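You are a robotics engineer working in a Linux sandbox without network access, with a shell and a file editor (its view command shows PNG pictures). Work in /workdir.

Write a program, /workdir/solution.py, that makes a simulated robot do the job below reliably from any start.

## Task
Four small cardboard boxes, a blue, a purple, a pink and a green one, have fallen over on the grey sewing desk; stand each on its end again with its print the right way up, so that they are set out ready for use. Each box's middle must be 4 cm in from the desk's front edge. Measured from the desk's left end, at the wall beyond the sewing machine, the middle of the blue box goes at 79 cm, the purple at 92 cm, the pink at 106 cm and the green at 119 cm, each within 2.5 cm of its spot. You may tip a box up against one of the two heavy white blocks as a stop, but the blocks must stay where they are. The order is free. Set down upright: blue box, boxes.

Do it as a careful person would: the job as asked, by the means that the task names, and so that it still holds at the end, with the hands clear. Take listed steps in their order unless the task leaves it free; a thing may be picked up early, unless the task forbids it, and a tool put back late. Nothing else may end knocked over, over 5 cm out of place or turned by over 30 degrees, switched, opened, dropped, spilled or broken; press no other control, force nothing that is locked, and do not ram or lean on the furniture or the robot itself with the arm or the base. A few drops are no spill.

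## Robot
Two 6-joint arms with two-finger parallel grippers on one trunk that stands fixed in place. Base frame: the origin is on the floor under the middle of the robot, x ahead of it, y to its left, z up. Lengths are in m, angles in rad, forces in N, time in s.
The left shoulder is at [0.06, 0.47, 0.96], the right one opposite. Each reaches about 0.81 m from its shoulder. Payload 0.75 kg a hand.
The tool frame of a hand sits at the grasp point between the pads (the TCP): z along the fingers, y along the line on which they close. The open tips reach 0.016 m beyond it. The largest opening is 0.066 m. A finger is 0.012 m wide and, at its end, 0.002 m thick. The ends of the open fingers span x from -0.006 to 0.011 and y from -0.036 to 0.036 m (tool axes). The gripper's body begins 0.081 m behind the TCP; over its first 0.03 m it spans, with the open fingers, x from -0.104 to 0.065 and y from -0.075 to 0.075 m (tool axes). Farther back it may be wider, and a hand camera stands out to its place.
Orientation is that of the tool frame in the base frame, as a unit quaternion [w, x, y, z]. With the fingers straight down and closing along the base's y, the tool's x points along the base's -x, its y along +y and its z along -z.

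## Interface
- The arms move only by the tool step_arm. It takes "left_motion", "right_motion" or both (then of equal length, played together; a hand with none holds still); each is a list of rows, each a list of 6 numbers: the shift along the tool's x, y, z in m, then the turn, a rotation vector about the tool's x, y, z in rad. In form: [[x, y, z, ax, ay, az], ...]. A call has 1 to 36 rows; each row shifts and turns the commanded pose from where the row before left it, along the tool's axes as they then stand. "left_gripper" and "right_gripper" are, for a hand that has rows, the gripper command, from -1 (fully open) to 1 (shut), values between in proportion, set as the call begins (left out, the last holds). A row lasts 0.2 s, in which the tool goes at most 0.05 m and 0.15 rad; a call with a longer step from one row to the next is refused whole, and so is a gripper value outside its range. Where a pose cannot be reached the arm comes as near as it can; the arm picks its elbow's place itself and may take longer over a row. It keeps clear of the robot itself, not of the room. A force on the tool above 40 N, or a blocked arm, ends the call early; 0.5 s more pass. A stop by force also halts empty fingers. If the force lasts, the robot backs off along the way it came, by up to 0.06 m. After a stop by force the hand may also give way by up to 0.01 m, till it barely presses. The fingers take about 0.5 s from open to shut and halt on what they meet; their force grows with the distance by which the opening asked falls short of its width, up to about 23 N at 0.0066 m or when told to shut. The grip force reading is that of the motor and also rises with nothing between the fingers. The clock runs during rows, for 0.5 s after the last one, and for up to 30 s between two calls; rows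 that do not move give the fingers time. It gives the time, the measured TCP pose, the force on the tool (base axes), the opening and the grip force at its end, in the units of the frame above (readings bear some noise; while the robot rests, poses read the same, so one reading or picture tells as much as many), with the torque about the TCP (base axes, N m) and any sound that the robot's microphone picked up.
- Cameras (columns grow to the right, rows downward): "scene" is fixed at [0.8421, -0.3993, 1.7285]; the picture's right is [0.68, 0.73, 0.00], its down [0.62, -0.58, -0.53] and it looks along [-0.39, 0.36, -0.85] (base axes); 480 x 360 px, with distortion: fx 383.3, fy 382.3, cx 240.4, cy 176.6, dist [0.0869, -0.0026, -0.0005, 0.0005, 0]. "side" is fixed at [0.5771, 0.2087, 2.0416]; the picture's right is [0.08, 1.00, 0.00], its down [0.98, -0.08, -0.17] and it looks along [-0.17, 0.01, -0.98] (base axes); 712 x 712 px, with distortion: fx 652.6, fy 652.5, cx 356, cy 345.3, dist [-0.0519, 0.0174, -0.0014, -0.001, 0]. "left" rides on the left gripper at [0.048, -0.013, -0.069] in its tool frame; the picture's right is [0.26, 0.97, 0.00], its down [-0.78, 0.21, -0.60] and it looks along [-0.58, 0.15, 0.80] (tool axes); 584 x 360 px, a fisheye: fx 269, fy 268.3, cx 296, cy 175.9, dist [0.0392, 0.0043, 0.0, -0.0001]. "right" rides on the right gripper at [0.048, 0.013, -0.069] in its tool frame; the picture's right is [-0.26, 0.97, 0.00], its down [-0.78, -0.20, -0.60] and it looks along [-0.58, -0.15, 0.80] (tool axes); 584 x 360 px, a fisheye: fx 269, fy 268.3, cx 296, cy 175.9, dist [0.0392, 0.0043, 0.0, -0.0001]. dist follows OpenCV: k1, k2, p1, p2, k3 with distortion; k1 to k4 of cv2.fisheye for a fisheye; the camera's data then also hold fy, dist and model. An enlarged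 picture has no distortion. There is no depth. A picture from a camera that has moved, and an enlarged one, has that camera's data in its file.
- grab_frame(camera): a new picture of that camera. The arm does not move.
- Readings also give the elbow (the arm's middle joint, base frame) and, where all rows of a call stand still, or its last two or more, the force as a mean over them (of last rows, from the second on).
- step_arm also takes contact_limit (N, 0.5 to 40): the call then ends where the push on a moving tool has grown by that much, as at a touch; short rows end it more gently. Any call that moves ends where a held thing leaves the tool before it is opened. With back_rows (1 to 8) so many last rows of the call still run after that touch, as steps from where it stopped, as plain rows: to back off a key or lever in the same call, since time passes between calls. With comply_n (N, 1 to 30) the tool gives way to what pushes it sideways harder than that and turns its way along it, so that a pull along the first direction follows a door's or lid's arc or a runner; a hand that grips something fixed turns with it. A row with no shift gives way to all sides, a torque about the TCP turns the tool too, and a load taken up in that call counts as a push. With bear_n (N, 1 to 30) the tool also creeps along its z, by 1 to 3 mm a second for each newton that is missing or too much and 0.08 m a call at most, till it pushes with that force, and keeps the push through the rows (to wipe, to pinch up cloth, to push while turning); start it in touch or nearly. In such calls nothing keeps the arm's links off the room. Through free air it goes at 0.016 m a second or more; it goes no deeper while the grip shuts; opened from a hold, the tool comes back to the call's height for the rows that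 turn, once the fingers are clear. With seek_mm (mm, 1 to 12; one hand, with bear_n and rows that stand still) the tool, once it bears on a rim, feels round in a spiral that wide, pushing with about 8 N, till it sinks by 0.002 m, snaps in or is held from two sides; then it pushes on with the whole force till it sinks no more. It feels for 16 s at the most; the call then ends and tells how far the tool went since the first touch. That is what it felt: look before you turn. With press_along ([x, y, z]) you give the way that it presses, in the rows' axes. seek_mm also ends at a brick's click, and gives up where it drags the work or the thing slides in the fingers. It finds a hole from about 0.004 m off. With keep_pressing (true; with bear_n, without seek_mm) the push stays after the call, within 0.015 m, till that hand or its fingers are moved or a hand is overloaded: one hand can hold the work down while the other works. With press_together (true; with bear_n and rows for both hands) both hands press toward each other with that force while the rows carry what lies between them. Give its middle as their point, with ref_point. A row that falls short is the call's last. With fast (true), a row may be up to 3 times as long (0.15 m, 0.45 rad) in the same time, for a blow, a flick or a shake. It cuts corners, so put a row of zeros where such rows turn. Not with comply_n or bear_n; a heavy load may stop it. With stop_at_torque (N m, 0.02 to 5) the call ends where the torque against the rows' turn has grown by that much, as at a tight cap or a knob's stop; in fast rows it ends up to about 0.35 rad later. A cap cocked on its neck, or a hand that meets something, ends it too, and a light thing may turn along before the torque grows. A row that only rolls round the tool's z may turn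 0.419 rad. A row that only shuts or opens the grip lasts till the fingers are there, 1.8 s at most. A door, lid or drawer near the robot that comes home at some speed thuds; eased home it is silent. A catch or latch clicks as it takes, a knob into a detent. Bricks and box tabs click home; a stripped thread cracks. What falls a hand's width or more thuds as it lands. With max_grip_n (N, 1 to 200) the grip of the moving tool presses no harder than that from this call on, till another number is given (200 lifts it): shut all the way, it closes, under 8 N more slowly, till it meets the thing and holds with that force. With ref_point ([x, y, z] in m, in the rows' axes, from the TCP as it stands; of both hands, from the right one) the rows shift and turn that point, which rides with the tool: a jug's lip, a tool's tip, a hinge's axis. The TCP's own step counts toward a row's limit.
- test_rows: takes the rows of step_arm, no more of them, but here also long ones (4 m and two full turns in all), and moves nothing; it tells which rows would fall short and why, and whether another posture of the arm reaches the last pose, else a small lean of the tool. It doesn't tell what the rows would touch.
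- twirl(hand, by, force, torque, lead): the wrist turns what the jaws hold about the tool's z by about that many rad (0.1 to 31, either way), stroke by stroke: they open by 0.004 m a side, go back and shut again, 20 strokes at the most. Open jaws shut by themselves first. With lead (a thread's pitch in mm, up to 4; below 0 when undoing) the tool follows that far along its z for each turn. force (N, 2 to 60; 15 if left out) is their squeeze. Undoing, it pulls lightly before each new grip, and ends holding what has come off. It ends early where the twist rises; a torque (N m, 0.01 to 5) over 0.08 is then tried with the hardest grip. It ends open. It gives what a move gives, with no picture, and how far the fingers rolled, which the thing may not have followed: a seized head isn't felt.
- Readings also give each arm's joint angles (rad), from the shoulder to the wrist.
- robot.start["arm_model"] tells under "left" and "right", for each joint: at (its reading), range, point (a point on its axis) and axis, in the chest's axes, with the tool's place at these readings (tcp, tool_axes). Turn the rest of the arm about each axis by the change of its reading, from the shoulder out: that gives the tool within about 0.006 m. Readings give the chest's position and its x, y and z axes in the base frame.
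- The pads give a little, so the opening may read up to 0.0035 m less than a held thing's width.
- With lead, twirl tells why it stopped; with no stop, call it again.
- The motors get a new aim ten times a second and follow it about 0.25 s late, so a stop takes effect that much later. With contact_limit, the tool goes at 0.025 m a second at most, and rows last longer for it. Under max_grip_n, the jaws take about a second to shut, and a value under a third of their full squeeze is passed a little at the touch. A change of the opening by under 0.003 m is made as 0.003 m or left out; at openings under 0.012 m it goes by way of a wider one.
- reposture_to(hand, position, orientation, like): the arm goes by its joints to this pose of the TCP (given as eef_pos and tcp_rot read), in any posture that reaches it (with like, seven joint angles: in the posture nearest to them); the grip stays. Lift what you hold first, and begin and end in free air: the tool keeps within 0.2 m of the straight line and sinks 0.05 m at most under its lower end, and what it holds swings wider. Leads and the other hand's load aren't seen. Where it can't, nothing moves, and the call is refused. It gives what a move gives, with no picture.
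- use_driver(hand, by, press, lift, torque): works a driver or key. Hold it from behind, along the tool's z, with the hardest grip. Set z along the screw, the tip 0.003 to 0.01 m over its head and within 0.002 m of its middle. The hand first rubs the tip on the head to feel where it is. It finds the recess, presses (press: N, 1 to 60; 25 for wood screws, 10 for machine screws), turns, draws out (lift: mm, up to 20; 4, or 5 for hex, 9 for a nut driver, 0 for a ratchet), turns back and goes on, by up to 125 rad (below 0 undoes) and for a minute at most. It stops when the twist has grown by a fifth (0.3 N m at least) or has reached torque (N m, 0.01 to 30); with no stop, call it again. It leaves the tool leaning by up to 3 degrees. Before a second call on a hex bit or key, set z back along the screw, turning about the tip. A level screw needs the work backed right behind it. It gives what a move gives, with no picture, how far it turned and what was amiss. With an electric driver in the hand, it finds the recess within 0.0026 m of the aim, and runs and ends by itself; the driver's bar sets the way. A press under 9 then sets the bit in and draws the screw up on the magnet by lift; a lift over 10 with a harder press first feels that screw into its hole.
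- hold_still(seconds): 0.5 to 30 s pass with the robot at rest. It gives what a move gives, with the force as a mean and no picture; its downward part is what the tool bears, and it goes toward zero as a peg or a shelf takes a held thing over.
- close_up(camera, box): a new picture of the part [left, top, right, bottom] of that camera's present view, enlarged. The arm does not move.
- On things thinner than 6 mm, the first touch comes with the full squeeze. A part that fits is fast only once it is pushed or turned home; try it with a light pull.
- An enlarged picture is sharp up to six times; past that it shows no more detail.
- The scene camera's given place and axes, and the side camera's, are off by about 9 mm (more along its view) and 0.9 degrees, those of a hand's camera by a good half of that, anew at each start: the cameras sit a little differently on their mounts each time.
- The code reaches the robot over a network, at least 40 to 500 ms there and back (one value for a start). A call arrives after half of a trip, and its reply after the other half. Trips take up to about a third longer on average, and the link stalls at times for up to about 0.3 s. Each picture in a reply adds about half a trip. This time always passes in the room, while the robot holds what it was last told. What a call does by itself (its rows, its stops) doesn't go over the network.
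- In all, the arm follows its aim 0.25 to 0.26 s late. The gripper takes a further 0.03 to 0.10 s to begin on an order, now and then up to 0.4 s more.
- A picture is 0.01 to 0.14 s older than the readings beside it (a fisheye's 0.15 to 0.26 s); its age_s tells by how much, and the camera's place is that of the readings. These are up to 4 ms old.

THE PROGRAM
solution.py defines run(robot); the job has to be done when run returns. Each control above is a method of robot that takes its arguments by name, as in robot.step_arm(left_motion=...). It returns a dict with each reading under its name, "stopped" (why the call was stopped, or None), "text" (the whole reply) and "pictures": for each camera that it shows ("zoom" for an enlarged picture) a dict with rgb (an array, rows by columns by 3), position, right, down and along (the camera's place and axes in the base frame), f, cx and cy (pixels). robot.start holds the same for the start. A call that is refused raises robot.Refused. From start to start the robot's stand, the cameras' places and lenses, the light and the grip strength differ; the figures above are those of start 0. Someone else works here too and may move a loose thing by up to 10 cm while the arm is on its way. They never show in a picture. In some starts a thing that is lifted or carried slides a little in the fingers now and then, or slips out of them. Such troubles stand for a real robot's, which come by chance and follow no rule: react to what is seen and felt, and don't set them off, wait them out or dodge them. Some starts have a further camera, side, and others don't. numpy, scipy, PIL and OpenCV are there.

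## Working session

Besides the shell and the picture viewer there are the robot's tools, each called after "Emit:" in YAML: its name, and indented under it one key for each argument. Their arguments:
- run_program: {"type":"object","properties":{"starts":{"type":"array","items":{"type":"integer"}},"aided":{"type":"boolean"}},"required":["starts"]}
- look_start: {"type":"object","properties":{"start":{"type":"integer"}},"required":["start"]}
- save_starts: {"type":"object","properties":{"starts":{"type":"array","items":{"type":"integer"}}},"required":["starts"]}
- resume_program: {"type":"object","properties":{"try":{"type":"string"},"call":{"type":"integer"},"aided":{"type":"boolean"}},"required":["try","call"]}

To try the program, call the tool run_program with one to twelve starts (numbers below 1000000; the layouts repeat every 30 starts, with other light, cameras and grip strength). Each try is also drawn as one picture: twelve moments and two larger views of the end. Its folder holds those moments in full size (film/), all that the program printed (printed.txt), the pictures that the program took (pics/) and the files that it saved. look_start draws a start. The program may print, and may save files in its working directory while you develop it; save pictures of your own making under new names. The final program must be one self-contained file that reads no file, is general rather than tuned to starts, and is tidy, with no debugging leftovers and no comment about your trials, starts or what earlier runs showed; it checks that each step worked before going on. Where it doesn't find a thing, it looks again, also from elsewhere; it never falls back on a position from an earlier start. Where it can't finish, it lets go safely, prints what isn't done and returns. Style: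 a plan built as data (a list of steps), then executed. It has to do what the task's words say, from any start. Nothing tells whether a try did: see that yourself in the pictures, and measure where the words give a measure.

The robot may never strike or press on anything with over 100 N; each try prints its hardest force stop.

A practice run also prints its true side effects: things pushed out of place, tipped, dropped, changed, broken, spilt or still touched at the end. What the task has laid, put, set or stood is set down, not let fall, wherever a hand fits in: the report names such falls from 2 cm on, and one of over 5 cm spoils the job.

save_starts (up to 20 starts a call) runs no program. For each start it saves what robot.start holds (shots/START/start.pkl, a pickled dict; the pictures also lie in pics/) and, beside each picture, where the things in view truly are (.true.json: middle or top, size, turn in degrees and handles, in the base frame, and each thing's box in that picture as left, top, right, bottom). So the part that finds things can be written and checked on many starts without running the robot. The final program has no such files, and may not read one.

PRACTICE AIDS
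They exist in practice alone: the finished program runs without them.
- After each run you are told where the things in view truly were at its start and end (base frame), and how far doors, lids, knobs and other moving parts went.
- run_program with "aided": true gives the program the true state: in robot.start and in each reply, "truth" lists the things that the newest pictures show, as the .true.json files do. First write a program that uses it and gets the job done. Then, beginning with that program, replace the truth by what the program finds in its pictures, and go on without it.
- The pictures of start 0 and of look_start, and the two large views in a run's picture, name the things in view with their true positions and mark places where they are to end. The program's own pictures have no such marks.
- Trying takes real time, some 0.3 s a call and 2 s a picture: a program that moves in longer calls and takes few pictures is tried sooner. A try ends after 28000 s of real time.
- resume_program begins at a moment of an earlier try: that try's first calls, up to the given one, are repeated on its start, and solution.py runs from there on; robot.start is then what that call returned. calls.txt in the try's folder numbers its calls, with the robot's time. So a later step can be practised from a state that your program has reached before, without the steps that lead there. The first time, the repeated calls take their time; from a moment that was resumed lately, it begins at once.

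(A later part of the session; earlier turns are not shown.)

View /workdir/view/a.png

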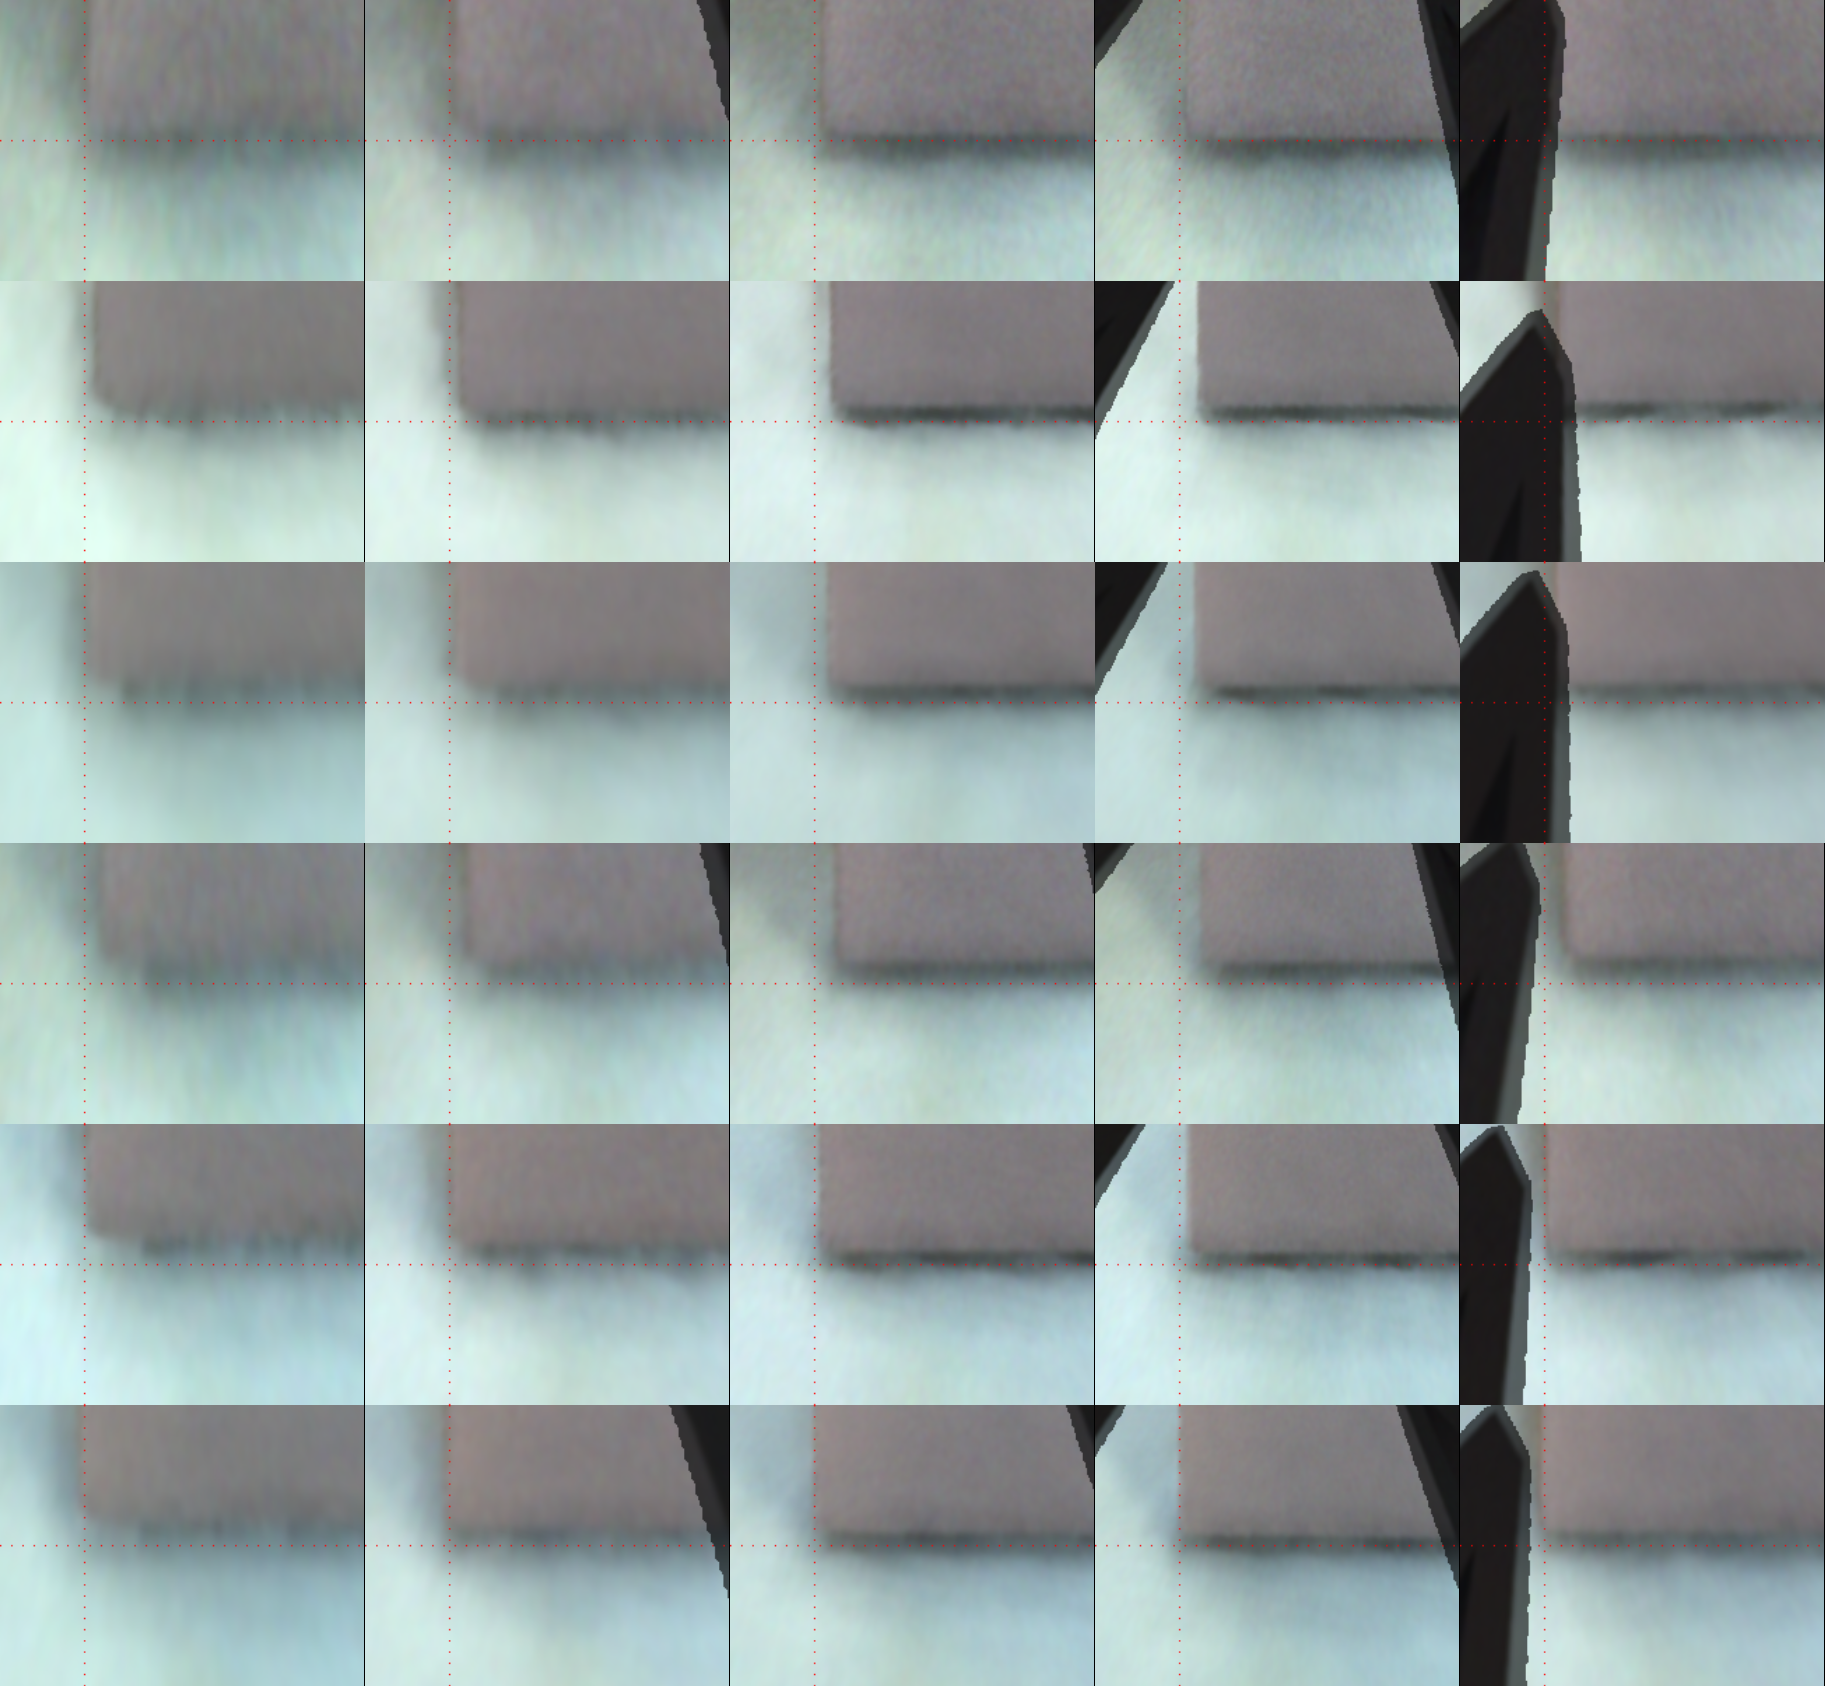

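```bash
cd /workdir && ls -la . src tools && wc -l src/*.py tools/*.py
```

```text
.:
total 76
drwxr-xr-x 10 agent agent  4096 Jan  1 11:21 .
drwxr-xr-x 22 root  root   4096 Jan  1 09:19 ..
drwxr-xr-x  2 agent agent  4096 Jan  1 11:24 __pycache__
drwxr-xr-x  2 agent agent  4096 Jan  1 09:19 pics
drwxr-xr-x 17 agent agent  4096 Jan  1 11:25 runs
drwxr-xr-x 42 agent agent  4096 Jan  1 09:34 shots
-rw-r--r--  1 agent agent 29151 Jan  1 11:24 solution.py
drwxr-xr-x  2 agent agent  4096 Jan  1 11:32 src
drwxr-xr-x  3 agent agent  4096 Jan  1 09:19 start0
drwxr-xr-x  2 agent agent  4096 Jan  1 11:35 tools
drwxr-xr-x  2 agent agent  4096 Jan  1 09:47 view

src:
total 52
drwxr-xr-x  2 agent agent  4096 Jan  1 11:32 .
drwxr-xr-x 10 agent agent  4096 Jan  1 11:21 ..
-rw-r--r--  1 agent agent  3169 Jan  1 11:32 a_geometry.py
-rw-r--r--  1 agent agent  4067 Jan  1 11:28 b_print.py
-rw-r--r--  1 agent agent  5134 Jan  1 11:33 c_view.py
-rw-r--r--  1 agent agent 11849 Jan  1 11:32 c_zfit.py
-rw-r--r--  1 agent agent  2259 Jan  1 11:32 d_hand.py
-rw-r--r--  1 agent agent  6356 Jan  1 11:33 e_arm.py
-rw-r--r--  1 agent agent  2094 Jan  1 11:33 f_watch.py

tools:
total 96
drwxr-xr-x  2 agent agent 4096 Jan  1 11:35 .
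drwxr-xr-x 10 agent agent 4096 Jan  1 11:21 ..
-rw-r--r--  1 agent agent  501 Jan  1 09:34 common.py
-rw-r--r--  1 agent agent 1996 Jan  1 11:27 dev.py
-rw-r--r--  1 agent agent 3308 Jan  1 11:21 exp1.py
-rw-r--r--  1 agent agent 1929 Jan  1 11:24 exp2.py
-rw-r--r--  1 agent agent 3051 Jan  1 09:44 lib0.py
-rw-r--r--  1 agent agent  857 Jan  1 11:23 logs.py
-rwxr-xr-x  1 agent agent  157 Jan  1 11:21 mk.sh
-rw-r--r--  1 agent agent  624 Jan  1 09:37 mont.py
-rw-r--r--  1 agent agent 1379 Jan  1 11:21 rec.py
-rw-r--r--  1 agent agent 1743 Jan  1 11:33 t_cal.py
-rw-r--r--  1 agent agent 1521 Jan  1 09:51 t_dim.py
-rw-r--r--  1 agent agent  850 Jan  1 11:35 t_edge.py
-rw-r--r--  1 agent agent 1767 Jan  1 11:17 t_err.py
-rw-r--r--  1 agent agent 1206 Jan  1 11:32 t_find.py
-rw-r--r--  1 agent agent 3118 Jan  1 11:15 t_finger.py
-rw-r--r--  1 agent agent 2387 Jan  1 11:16 t_finger2.py
-rw-r--r--  1 agent agent  402 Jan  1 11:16 t_finger3.py
-rw-r--r--  1 agent agent 1274 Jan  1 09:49 t_hand.py
-rw-r--r--  1 agent agent  854 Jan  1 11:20 t_lag.py
-rw-r--r--  1 agent agent  689 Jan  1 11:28 t_off.py
-rw-r--r--  1 agent agent  710 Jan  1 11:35 t_ref.py
-rw-r--r--  1 agent agent 2199 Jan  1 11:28 t_res.py
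   94 src/a_geometry.py
   89 src/b_print.py
  115 src/c_view.py
  235 src/c_zfit.py
   48 src/d_hand.py
  140 src/e_arm.py
   47 src/f_watch.py
   11 tools/common.py
   33 tools/dev.py
   48 tools/exp1.py
   35 tools/exp2.py
   54 tools/lib0.py
   19 tools/logs.py
   12 tools/mont.py
   23 tools/rec.py
   25 tools/t_cal.py
   22 tools/t_dim.py
   12 tools/t_edge.py
   29 tools/t_err.py
   18 tools/t_find.py
   58 tools/t_finger.py
   42 tools/t_finger2.py
    8 tools/t_finger3.py
   21 tools/t_hand.py
   14 tools/t_lag.py
   15 tools/t_off.py
   10 tools/t_ref.py
   31 tools/t_res.py
 1308 total
```

```bash
cd /workdir && cat src/a_geometry.py src/b_print.py src/c_view.py
```

```text
"""Stand four fallen boxes upright along the front edge of the sewing desk.

The boxes are found by fitting a model of their shape and print to the cameras' pictures.
Each one is gripped across its thickness with a leaning hand, turned upright in the air
and set down on its spot, which is measured from the desk's front edge and left end.
"""
from dataclasses import dataclass
from functools import lru_cache, partial

import cv2
import numpy as np
from scipy import ndimage
from scipy.spatial.transform import Rotation

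# The job: distances in m from the desk's left end and from its front edge.
FROM_LEFT_END = {"blue": 0.79, "purple": 0.92, "pink": 1.06, "green": 1.19}
FROM_FRONT_EDGE = 0.04

# A box's frame: x across its width, y through its thickness, z toward the top of its print.
BOX_HALF = np.array([0.070, 0.032, 0.105]) / 2
BLOCK_HALF = np.array([0.060, 0.090, 0.060]) / 2
USUAL_DESK_HEIGHT = 0.72
WORK_AREA = np.array([(0.26, -0.45), (0.74, 0.45)])
UP = np.array([0.0, 0.0, 1.0])


# ---------------------------------------------------------------- poses (4 x 4 matrices)

def frame(position=(0, 0, 0), turn=(0, 0, 0)):
    """A pose from a position and a rotation vector or matrix."""
    pose = np.eye(4)
    turn = np.asarray(turn, float)
    pose[:3, :3] = turn if turn.ndim == 2 else cv2.Rodrigues(turn)[0]
    pose[:3, 3] = position
    return pose


def inverse(pose):
    return frame(-pose[:3, 3] @ pose[:3, :3], pose[:3, :3].T)


def apply(pose, points):
    return np.asarray(points) @ pose[:3, :3].T + pose[:3, 3]


def rotation_vector(matrix):
    return Rotation.from_matrix(matrix[:3, :3]).as_rotvec()


def nudged(pose, shift=(0, 0, 0), turn=(0, 0, 0)):
    """The pose shifted, and turned about its own origin, along the outer frame's axes."""
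    return frame(pose[:3, 3] + shift, frame(turn=turn)[:3, :3] @ pose[:3, :3])


def difference(pose, other):
    """The shift and turn with which nudged() takes other to pose."""
    return pose[:3, 3] - other[:3, 3], rotation_vector(pose[:3, :3] @ other[:3, :3].T)


def unit(vector):
    return vector / np.linalg.norm(vector, axis=-1, keepdims=True)


def spun(angle, lie=np.eye(3)):
    """The orientation lie, turned about the vertical."""
    return frame(turn=(0, 0, angle))[:3, :3] @ lie


# The ways a box can rest: its orientation, and the turn after which it looks the same again.
LIES = {
    "upright": (np.eye(3), np.pi),
    "upside down": (np.diag([-1.0, 1.0, -1.0]), np.pi),
    "on its side": (frame(turn=(0, -np.pi / 2, 0))[:3, :3], 2 * np.pi),
    "flat": (frame(turn=(np.pi / 2, 0, 0))[:3, :3], 2 * np.pi),
}


def lie_of(box):
    axis = np.argmax(np.abs(box[2, :3]))
    return ("on its side", "flat", "upright" if box[2, 2] > 0 else "upside down")[axis]


def half_height(pose, half=BOX_HALF):
    return np.abs(pose[2, :3]) @ half


def resting(x, y, orientation, level, half=BOX_HALF):
    """The pose of a body that rests on the given level with its middle over (x, y)."""
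    return frame((x, y, level + np.abs(orientation[2]) @ half), orientation)


def corners(pose, half=BOX_HALF):
    return apply(pose, np.array(list(np.ndindex(2, 2, 2))) * 2 * half - half)


# ---------------------------------------------------------------- what the boxes look like

def oblong(left, top, right, bottom):
    return [(left, top), (right, top), (right, bottom), (left, bottom)]


def oval(x, y, rx, ry):
    return [(x + rx * np.cos(a), y + ry * np.sin(a)) for a in np.arange(24) * np.pi / 12]


# Hue in degrees and strength of each box's colour against the grey desk.
INKS = {"blue": (218, 0.48), "purple": (266, 0.33), "pink": (346, 0.22), "green": (124, 0.33)}

# The coloured shapes on the white wide faces, in mm from the print's top left corner.
WIDE_PRINT = {
    "blue": [[(0, 84), (8, 87.5), (17, 88), (26, 86.5), (35, 83), (44, 79.5), (52, 78.5),
              (61, 80.5), (70, 84), (70, 105), (0, 105)], oval(17.5, 69, 6.5, 6.5)],
    "purple": [oblong(0, 0, 12.6, 105),
               [(22, 68), (30, 62.5), (38, 66), (46, 62.5), (55, 68), (52, 73), (47.5, 71),
                (47.5, 86), (29, 86), (29, 71), (25, 73)]],
    "pink": [oval(35, 45, 32, 26.3)],
    "green": [oblong(0, 0, 70, 52.5)],
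}
# The ends and narrow faces are coloured; a narrow face has a white label, barcode at the foot.
LABEL = oblong(2.6, 5.2, 29.4, 99.8)
BARCODE = (8, 80, 24, 90)
DOTS_PER_MM = 4


@lru_cache(maxsize=None)
def wrapper(colour):
    """A wide and a narrow face side by side, 1 where they are coloured and 0 where white."""
    def painted(width, shapes):
        face = np.zeros((105 * DOTS_PER_MM, width * DOTS_PER_MM), np.uint8)
        for shape in shapes:
            cv2.fillPoly(face, [np.int32(np.round(np.array(shape) * DOTS_PER_MM))], 1)
        return face
    return np.hstack([painted(70, WIDE_PRINT[colour]), 1 - painted(32, [LABEL])])


def ink_at(colour, points, axis):
    """Whether the box is coloured at these points of its own frame, on faces across axis."""
    x, y, z = np.moveaxis(points * 1000, -1, 0)
    across = np.where(axis == 1, np.clip(35 - np.sign(y) * x, 0, 69.9), np.clip(86 + y, 70, 101.9))
    down = np.clip(52.5 - z, 0, 104.9)
    dots = wrapper(colour)[np.int32(down * DOTS_PER_MM), np.int32(across * DOTS_PER_MM)]
    return np.where(axis == 2, 1.0, dots)


def on_narrow_face(spots, side):
    across, down = np.transpose(spots) / 1000
    return np.column_stack([np.full_like(down, side * BOX_HALF[0]), across - BOX_HALF[1],
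                            BOX_HALF[2] - down])


def on_wide_face(spots, side):
    across, down = np.transpose(spots) / 1000
    return np.column_stack([side * (BOX_HALF[0] - across), np.full_like(down, side * BOX_HALF[1]),
                            BOX_HALF[2] - down])


@lru_cache(maxsize=None)
def outline(colour):
    """Points along the print's borders and the box's edges, their directions, which are print."""
    loops = [place(shape, side) for side in (-1, 1) for place, shapes in
             ((on_narrow_face, [LABEL]), (on_wide_face, WIDE_PRINT[colour])) for shape in shapes]
    lines = [(a, b) for loop in loops for a, b in zip(loop, np.roll(loop, -1, axis=0))
             if np.isclose(np.abs(a + b) / 2, BOX_HALF).sum() < 2]
    ends = corners(np.eye(4))
    lines += [(a, b) for a in ends for b in ends if (b > a).sum() == 1 and (b >= a).all()]
    points, directions = [], []
    for a, b in lines:
        count = max(1, int(np.linalg.norm(b - a) / 0.003))
        points += [a + (b - a) * (k + 0.5) / count for k in range(count)]
        directions += [unit(b - a)] * count
    points = np.array(points)
    return points, np.array(directions), np.isclose(np.abs(points), BOX_HALF).sum(axis=1) == 1


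def cast(origin, rays, pose, half=BOX_HALF):
    """Where rays meet a cuboid: distance (inf for a miss), point in its frame, face's axis."""
    start, way = apply(inverse(pose), origin), rays @ pose[:3, :3] + 1e-12
    near, far = (-np.sign(way) * half - start) / way, (np.sign(way) * half - start) / way
    distance = near.max(axis=-1)
    met = (distance < far.min(axis=-1)) & (distance > 0)
    point = np.clip(start + way * distance[..., None], -half, half)
    return np.where(met, distance, np.inf), point, near.argmax(axis=-1)


# ---------------------------------------------------------------- pictures

def sample(image, pixels):
    return ndimage.map_coordinates(image, [pixels[..., 1], pixels[..., 0]], order=1, mode="nearest")


def lattice(low, high, step):
    """A grid of (column, row) pixels."""
    return np.dstack(np.meshgrid(*(np.arange(a, b, step, float) for a, b in zip(low, high))))


def blurred(image, sigma):
    return cv2.GaussianBlur(np.float32(image), (0, 0), sigma)


class View:
    """A picture with its lens and its camera's pose: as given, as believed and as last fitted."""

    def __init__(self, picture, source=None):
        axes = np.column_stack([picture[key] for key in ("right", "down", "along")])
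        self.given = frame(picture["position"], Rotation.from_matrix(axes).as_matrix())
        self.source = source
        self.place()
        self.focal = np.array([picture["f"], picture.get("fy", picture["f"])])
        self.centre = np.array([picture["cx"], picture["cy"]])
        self.fisheye = picture.get("model") == "fisheye"
        self.bend = np.array(picture.get("dist", (0, 0))[:2])
        rgb = blurred(picture["rgb"], 0.7) + 4
        self.size = np.array(rgb.shape[1::-1])
        self.rgb = rgb / self.colour_cast(rgb)
        self.light, self.pale = self.rgb.mean(axis=2), self.rgb.min(axis=2)
        red, green, blue = np.moveaxis(self.rgb, 2, 0) / (self.light + 8)
        self.chroma = (2 * red - green - blue) / 3 + 1j * (green - blue) / np.sqrt(3)
        self.hidden = np.zeros(self.light.shape, np.float32)
        self.tints = {}

    def place(self):
        """Take the pose that the camera's calibration now gives."""
        source = self.source
        self.pose = self.believed = source.camera_pose(self, source.offsets) if source else self.given

    @staticmethod
    def colour_cast(rgb):
        """The commonest colour, which is the grey of the desk and the robot."""
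        logs = np.log(rgb[::4, ::4].reshape(-1, 3))
        logs = logs[logs.mean(axis=1) > np.log(35)]
        logs -= logs.mean(axis=1, keepdims=True)
        grey = np.zeros(3)
        for spread in (0.2, 0.1, 0.06):
            weights = np.exp(-np.sum((logs - grey) ** 2, axis=1) / spread ** 2) + 1e-9
            grey = weights @ logs / weights.sum()
        return np.float32(np.exp(grey))

    @property
    def eye(self):
        return self.pose[:3, 3]

    def tint(self, colour):
        """For each pixel, how much of a box's colour it has, from 0 to about 1."""
        if colour not in self.tints:
            hue, strength = INKS[colour]
            chroma = self.chroma * np.exp(-1j * np.radians(hue))
            stray = np.maximum(np.abs(chroma.imag) - 0.015 - 0.06 * chroma.real, 0)
            share = (chroma.real - 2.2 * stray) / strength
            too_strong = np.clip(4 * (chroma.real / strength - 1.3), 0, 1)
            self.tints[colour] = np.float32(np.clip(share, 0, 1) * (1 - too_strong))
        return self.tints[colour]

    def stretch(self, radius):
        return 1 + self.bend[0] * radius ** 2 + self.bend[1] * radius ** 4

    def project(self, points, pose=None):
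        local = apply(inverse(self.pose if pose is None else pose), points)
        side = np.linalg.norm(local[..., :2], axis=-1) + 1e-12
        if self.fisheye:
            radius = np.arctan2(side, local[..., 2])
        else:
            radius = side / np.maximum(local[..., 2], 1e-3)
        scale = radius * self.stretch(radius) / side
        return self.centre + self.focal * local[..., :2] * scale[..., None]

    def rays(self, pixels):
        flat = (pixels - self.centre) / self.focal
        bent = radius = np.linalg.norm(flat, axis=-1, keepdims=True) + 1e-12
        for _ in range(4):
            radius = bent / self.stretch(radius)
        angle = radius if self.fisheye else np.arctan(radius)
        local = np.concatenate([flat / bent * np.sin(angle), np.cos(angle)], axis=-1)
        return local @ self.pose[:3, :3].T

    def on_level(self, pixels, level):
        """The points at the given height that these pixels show."""
        rays = self.rays(pixels)
        return self.eye + rays * (level - self.eye[2]) / np.minimum(rays[..., 2:], -1e-6)

    def shows(self, pixels):
        inside = ((pixels > 2) & (pixels < self.size - 3)).all(axis=-1)
        return inside & (sample(self.hidden, pixels) < 0.5)

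    def pixel_size(self, point):
        return np.linalg.norm(point - self.eye) / self.focal[0]

    def cover(self, rays, bodies):
        """The distance along each ray to the nearest of these (pose, half size) bodies."""
        distances = [cast(self.eye, rays, pose, half)[0] for pose, half in bodies]
        return np.min(distances + [np.full(rays.shape[:-1], np.inf)], axis=0)

    def draw(self, pixels, colour, box, others=()):
        """At these pixels: where the box would be seen, coloured, and hidden by others."""
        rays = self.rays(pixels)
        distance, point, axis = cast(self.eye, rays, box)
        cover = self.cover(rays, others)
        seen = distance < cover
        return seen, seen * ink_at(colour, point, axis), cover < distance
```

```bash
cd /workdir && cat src/c_zfit.py src/d_hand.py
```

```text
# ---------------------------------------------------------------- fitting boxes to pictures

@dataclass
class Borders:
    """Points of a box's outline, with their normals and the pixels found for them in a view."""
    view: View
    colour: str
    points: np.ndarray
    normals: np.ndarray
    found: np.ndarray
    expected: int

    def misses(self, camera, box):
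        pixels = self.view.project(apply(box, self.points), camera)
        return np.sum(self.normals * (pixels - self.found), axis=1)

    def share_met(self, box):
        near = 1.2 + 0.0005 / self.view.pixel_size(box[:3, 3])
        return np.sum(np.abs(self.misses(self.view.pose, box)) < near) / max(self.expected, 25)


def bodies_of(boxes, but=None):
    return [(box, BOX_HALF) for colour, box in boxes.items() if colour != but]


def find_borders(view, colour, box, others, reach):
    """Pair the box's outline with colour borders in the picture, up to reach pixels away."""
    points, directions, printed = outline(colour)
    world = apply(box, points)
    pixels = view.project(world)
    along = unit(view.project(apply(box, points + 1e-4 * directions)) - pixels + 1e-9)
    normals = along[:, ::-1] * (1, -1)
    sides = view.draw(np.array([pixels - normals, pixels + normals]), colour, box, others)[1]
    normals *= (sides[1] - sides[0])[:, None]
    away = np.linalg.norm(world - view.eye, axis=1)
    clear = view.cover(unit(world - view.eye), [(box, BOX_HALF * 0.998), *others]) > away
    keep = (sides[0] != sides[1]) & clear & view.shows(pixels)
    points, normals, pixels = points[keep], normals[keep], pixels[keep]
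    steps = np.arange(-reach - 1.0, reach + 1.1, 0.5)
    across = pixels[:, None] + steps[:, None] * normals[:, None]
    tint, pale = sample(view.tint(colour), across), sample(view.pale, across)
    darkening = (pale[:, :-4] - pale[:, 4:]) / (pale.max(axis=1, keepdims=True) + 10)
    tinted = np.clip(5 * ndimage.maximum_filter1d(tint, 7, axis=1)[:, 4:], 0, 1)
    rise = np.where(printed[keep, None], darkening * tinted, tint[:, 4:] - tint[:, :-4])
    steps = steps[2:-2]
    best = np.argmax(rise * np.exp(-0.5 * (steps / reach) ** 2), axis=1)
    peak = rise[np.arange(len(best)), best]
    weights = np.maximum(rise - 0.6 * peak[:, None], 0) * (np.abs(steps - steps[best, None]) < 1.6)
    found = pixels + normals * (weights @ steps / (weights.sum(axis=1) + 1e-9))[:, None]
    good = (peak > 0.09) & view.shows(found)
    return Borders(view, colour, points[good], normals[good], found[good], len(good))


class Fit:
    """A few unknowns, adjusted till the boxes' outlines fall on their borders in the pictures.

    spreads lists the unknowns' likely sizes, as arrays; scene takes the unknowns in that form
    and gives a camera pose for each view and a pose for each box.
    """

    def __init__(self, scene, *spreads):
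        self.scene, self.spreads = scene, [np.array(spread, float) for spread in spreads]
        self.cuts = np.cumsum([spread.size for spread in self.spreads])
        self.numbers = np.zeros(self.cuts[-1])

    def unknowns(self, step=0):
        return [part.reshape(spread.shape) * spread for part, spread in
                zip(np.split(self.numbers + step, self.cuts[:-1]), self.spreads)]

    def result(self):
        """Give the views their fitted poses, and return the boxes."""
        cameras, boxes = self.scene(*self.unknowns())
        for view, camera in cameras.items():
            view.pose = camera
        return boxes

    def improve(self, borders, scale):
        """One Gauss-Newton step, which heeds misses of more than scale pixels less and less."""
        def misses(step):
            cameras, boxes = self.scene(*self.unknowns(step))
            return np.concatenate([border.misses(cameras[border.view], boxes[border.colour])
                                   for border in borders])

        each = np.eye(len(self.numbers))
        miss = misses(0)
        slopes = np.column_stack([(misses(1e-3 * one) - miss) * 1e3 for one in each])
        step = np.zeros(len(each))
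        for width in np.maximum(scale / np.array([1, 2, 4, 4]), 0.7):
            weights = 1 / (1 + ((miss + slopes @ step) / width) ** 2) / (1.5 + scale / 2) ** 2
            step = -np.linalg.solve(slopes.T @ (slopes * weights[:, None]) + each,
                                    slopes.T @ (miss * weights) + self.numbers)
        self.numbers = self.numbers + step

    def align(self, views, reaches, fixed=()):
        """Find borders and improve by turns, within fewer pixels each time; give the boxes."""
        for reach in reaches:
            boxes = self.result()
            self.improve([find_borders(view, colour, box, bodies_of(boxes, colour) + list(fixed), reach)
                          for view in views for colour, box in boxes.items()], reach)
        return self.result()


def aim_roughly(view, boxes, limit):
    """The camera turned by up to limit (rad) so that the boxes' colours fall where they are seen."""
    pixels = lattice((0, 0), view.size, 4)
    tilts, rolls = (np.linspace(-most, most, 2 * int(most * radius / 7) + 3)
                    for most, radius in ((limit, view.focal[0]), (limit / 2, 150)))
    turns = np.array([(a, b, c) for a in tilts for b in tilts for c in rolls])
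    turns = Rotation.from_rotvec(turns @ view.pose[:3, :3].T).as_matrix()
    scores = np.zeros(len(turns))
    for colour, box in boxes.items():
        ink = view.draw(pixels, colour, box, bodies_of(boxes, colour))[1]
        weights = (blurred(ink, 0.7) - 0.8 * blurred(ink, 3)).ravel()
        chosen = np.flatnonzero(np.abs(weights) > 0.04)
        stride = len(chosen) // 300 + 1
        chosen = chosen[::stride]
        moved = view.project(view.eye + view.rays(pixels.reshape(-1, 2)[chosen]) @ turns)
        tint = np.pad(blurred(view.tint(colour) * (1 - view.hidden), 2.5), 1)
        spots = np.int32(np.clip(moved + 1.5, 0, view.size + 1))
        scores += stride * tint[spots[..., 1], spots[..., 0]] @ weights[chosen]
    return frame(view.eye, turns[np.argmax(scores)] @ view.pose[:3, :3])


def register(view, boxes, limit):
    """Fit a camera's pose to known boxes; give the borders of those that are met well."""
    camera = aim_roughly(view, boxes, limit)
    fit = Fit(lambda change: ({view: nudged(camera, *change)}, boxes), [[0.025] * 3, [0.06] * 3])
    fit.align([view], (14, 10, 7, 5, 3, 2))
    borders = [find_borders(view, colour, box, bodies_of(boxes, colour), 2)
               for colour, box in boxes.items()]
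    return [border for border in borders if border.share_met(boxes[border.colour]) > 0.6]


def slid(box, x, y, angle):
    return nudged(box, (x, y, 0), (0, 0, angle))


def refine(views, colour, box, others):
    """Fit a resting box's place and heading, letting each camera be a little off."""
    def scene(change, wobbles):
        return ({view: nudged(view.believed, *wobble) for view, wobble in zip(views, wobbles)},
                {colour: slid(box, *change)})
    fit = Fit(scene, [0.015, 0.015, 0.25], [view.source.wobble for view in views])
    return fit.align(views, (8, 6, 4, 3, 2), others)[colour]


def overlap(view, colour, box, others, step=0.001):
    """How well the box's colour matches the picture, up to 1, and how much of it is in view."""
    ends, scale = view.project(corners(box)), view.pixel_size(box[:3, 3])
    low, high = np.clip([ends.min(axis=0) - 0.01 / scale, ends.max(axis=0) + 0.01 / scale], -200, 900)
    pixels = lattice(low, high + 1, max(step / scale, 1))
    seen, ink, covered = view.draw(pixels, colour, box, others)
    shown = view.shows(pixels)
    ink, tint = (blurred(image * shown, 1) for image in (ink, sample(view.tint(colour), pixels)))
    match = np.sum(ink * tint) / np.sqrt(np.sum(ink ** 2) * np.sum(tint ** 2) + 100)
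    return match, np.sum(seen & shown) / (np.sum(seen | covered) + 1)


def barcode_darkness(view, box, others):
    """How much darker the label is at the barcode than at the same place near the other end."""
    side = np.sign((view.eye - box[:3, 3]) @ box[:3, 0])
    foot = on_narrow_face(lattice(BARCODE[:2], BARCODE[2:], 1).reshape(-1, 2), side)
    points = apply(box, [foot, foot * (1, 1, -1)])
    rays, pixels = unit(points - view.eye), view.project(points)
    open_to_view = view.cover(rays, others) > np.linalg.norm(points - view.eye, axis=-1)
    if not (open_to_view & view.shows(pixels)).all() or abs(rays[0, 0] @ box[:3, 0]) < 0.3:
        return 0.0
    at_foot, at_top = sample(view.light, pixels).mean(axis=1)
    return np.clip(np.log(at_top / at_foot), -0.2, 0.2)


def judge(views, colour, box, others):
    """How well the pictures bear out a box in this pose, from 0 to about 1."""
    total, weight = 0.0, 0.05
    for view in views:
        match, share = overlap(view, colour, box, others)
        met = find_borders(view, colour, box, others, 3).share_met(box)
        total += share * ((match + met) / 2 + 0.25 * barcode_darkness(view, box, others))
        weight += share
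    return total / weight


def blobs(view, signal, level, count):
    """The points over the work area where a signal in the picture is densest."""
    points = np.dstack([lattice(*WORK_AREA, 0.002), np.zeros(lattice(*WORK_AREA, 0.002).shape[:2]) + level])
    pixels = view.project(points)
    density = blurred(sample(signal, pixels) * view.shows(pixels), 12)
    peaks = (density == ndimage.maximum_filter(density, 41)) & (density > 0.01)
    return points[peaks][np.argsort(-density[peaks])[:count]]


def match_turns(view, signal, spot, level, lie, period, half, paint):
    """Headings and places near the spot at which a painted cuboid matches a signal best."""
    step, middle = 0.00125 / view.pixel_size(spot), view.project(spot)
    pixels = middle + step * lattice((-112, -112), (112, 112), 1)
    image = cv2.pyrDown(np.float32(sample(signal, pixels) * view.shows(pixels)))
    rays, found = view.rays(pixels[48:-48, 48:-48]), []
    for heading in np.arange(0, period - 0.01, np.pi / 12):
        pose = resting(*spot[:2], spun(heading, lie), level, half)
        distance, point, axis = cast(view.eye, rays, pose, half)
        template = cv2.pyrDown(np.float32(np.isfinite(distance) * paint(point, axis)))
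        _, best, _, place = cv2.minMaxLoc(cv2.matchTemplate(image, template, cv2.TM_CCORR))
        pixel = view.project(pose[:3, 3]) + step * (2 * np.array(place) - 48)
        pose[:3, 3] = view.on_level(pixel, pose[2, 3])
        found.append((best / np.sqrt(np.sum(template ** 2) + 1), pose))
    return [here for here, before, after in zip(found, found[-1:] + found, found[1:] + found)
            if here[0] >= max(before[0], after[0])]


def end_for_end(box):
    """The same block of space with the print's top and foot exchanged."""
    return box @ frame(turn=(np.pi, 0, 0) if lie_of(box) == "on its side" else (0, np.pi, 0))


def best_of(views, colour, guesses, others):
    """The score and pose of the best of these guesses, each refined and tried either way up."""
    results = [(0.0, None)]
    for guess in guesses:
        for box in (guess, end_for_end(guess)):
            box = refine(views, colour, box, others)
            results.append((judge(views, colour, box, others), box))
    return max(results, key=lambda result: result[0])


def search(views, colour, spot, level, others):
    """The score and pose of the box near this spot, in whatever way it rests."""
    guesses = []
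    for view in views:
        view.pose = view.believed
        found = [guess for lie, period in LIES.values() for guess in
                 match_turns(view, view.tint(colour), spot, level, lie, period, BOX_HALF,
                             partial(ink_at, colour))]
        guesses += [pose for _, pose in sorted(found, key=lambda guess: -guess[0])[:4]]
    return best_of(views, colour, guesses, others)

# ---------------------------------------------------------------- the hand's shape

FINGERTIP = 0.016


def finger(opening, side, length=0.04):
    """Corners of a finger's tapering end in the tool frame: four at the tip, four behind."""
    rings = [[(x, side * (opening / 2 + y), FINGERTIP - back)
              for x in (-0.004 - 0.36 * back, 0.006 + 0.2 * back)
              for y in (0.1 * back, 0.0018 + 0.45 * back)] for back in (0, length)]
    return np.concatenate(rings)


def fit_mount(view, mount, opening):
    """Shift the camera's mount till the fingers' outline lies on their dark shape in the picture.

    Gives the camera's pose in the tool frame and how sharply the outline is met, up to 1.
    """
    points, normals = [], []
    for side in (-1, 1):
        ends = finger(opening, side)
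        local = apply(inverse(mount), ends)
        hull = cv2.convexHull(np.float32(local[:, :2] / local[:, 2:]), returnPoints=False).ravel()
        for a, b in zip(hull, np.roll(hull, -1)):
            if min(a, b) < 4:
                count = 14 if max(a, b) >= 4 else 8 if abs(a - b) > 1 else 2
                line = np.linspace(ends[a], ends[b], 2 * count + 1)
                pixels = view.project(line, mount)
                points.extend(line[1::2])
                normals.extend(unit(pixels[2::2] - pixels[:-2:2])[:, ::-1] * (1, -1))
    light, shift = np.log(view.light + 5), np.zeros(3)
    for step, count, width in ((0.002, 6, 4), (0.0007, 3, 2), (0.0002, 3, 1)):
        shifts = shift + step * (np.array(list(np.ndindex(*[2 * count + 1] * 3))) - count)
        pixels, across = view.project(points - shifts[:, None], mount), width * np.array(normals)
        rise = sample(light, pixels + across) - sample(light, pixels - across)
        scores = np.tanh(4 * rise).mean(axis=1)
        shift = shifts[np.argmax(scores)]
    return nudged(mount, shift), scores.max()


def hide_fingers(view, mount, opening):
    for side in (-1, 1):
        ends = finger(opening, side, length=0.07)
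        edges = np.linspace(ends[:4], ends[4:], 12).reshape(-1, 3)
        hull = cv2.convexHull(np.int32(view.project(edges, mount)))
        cv2.fillConvexPoly(view.hidden, hull, 1)
    view.hidden = cv2.dilate(view.hidden, np.ones((7, 7)))
```

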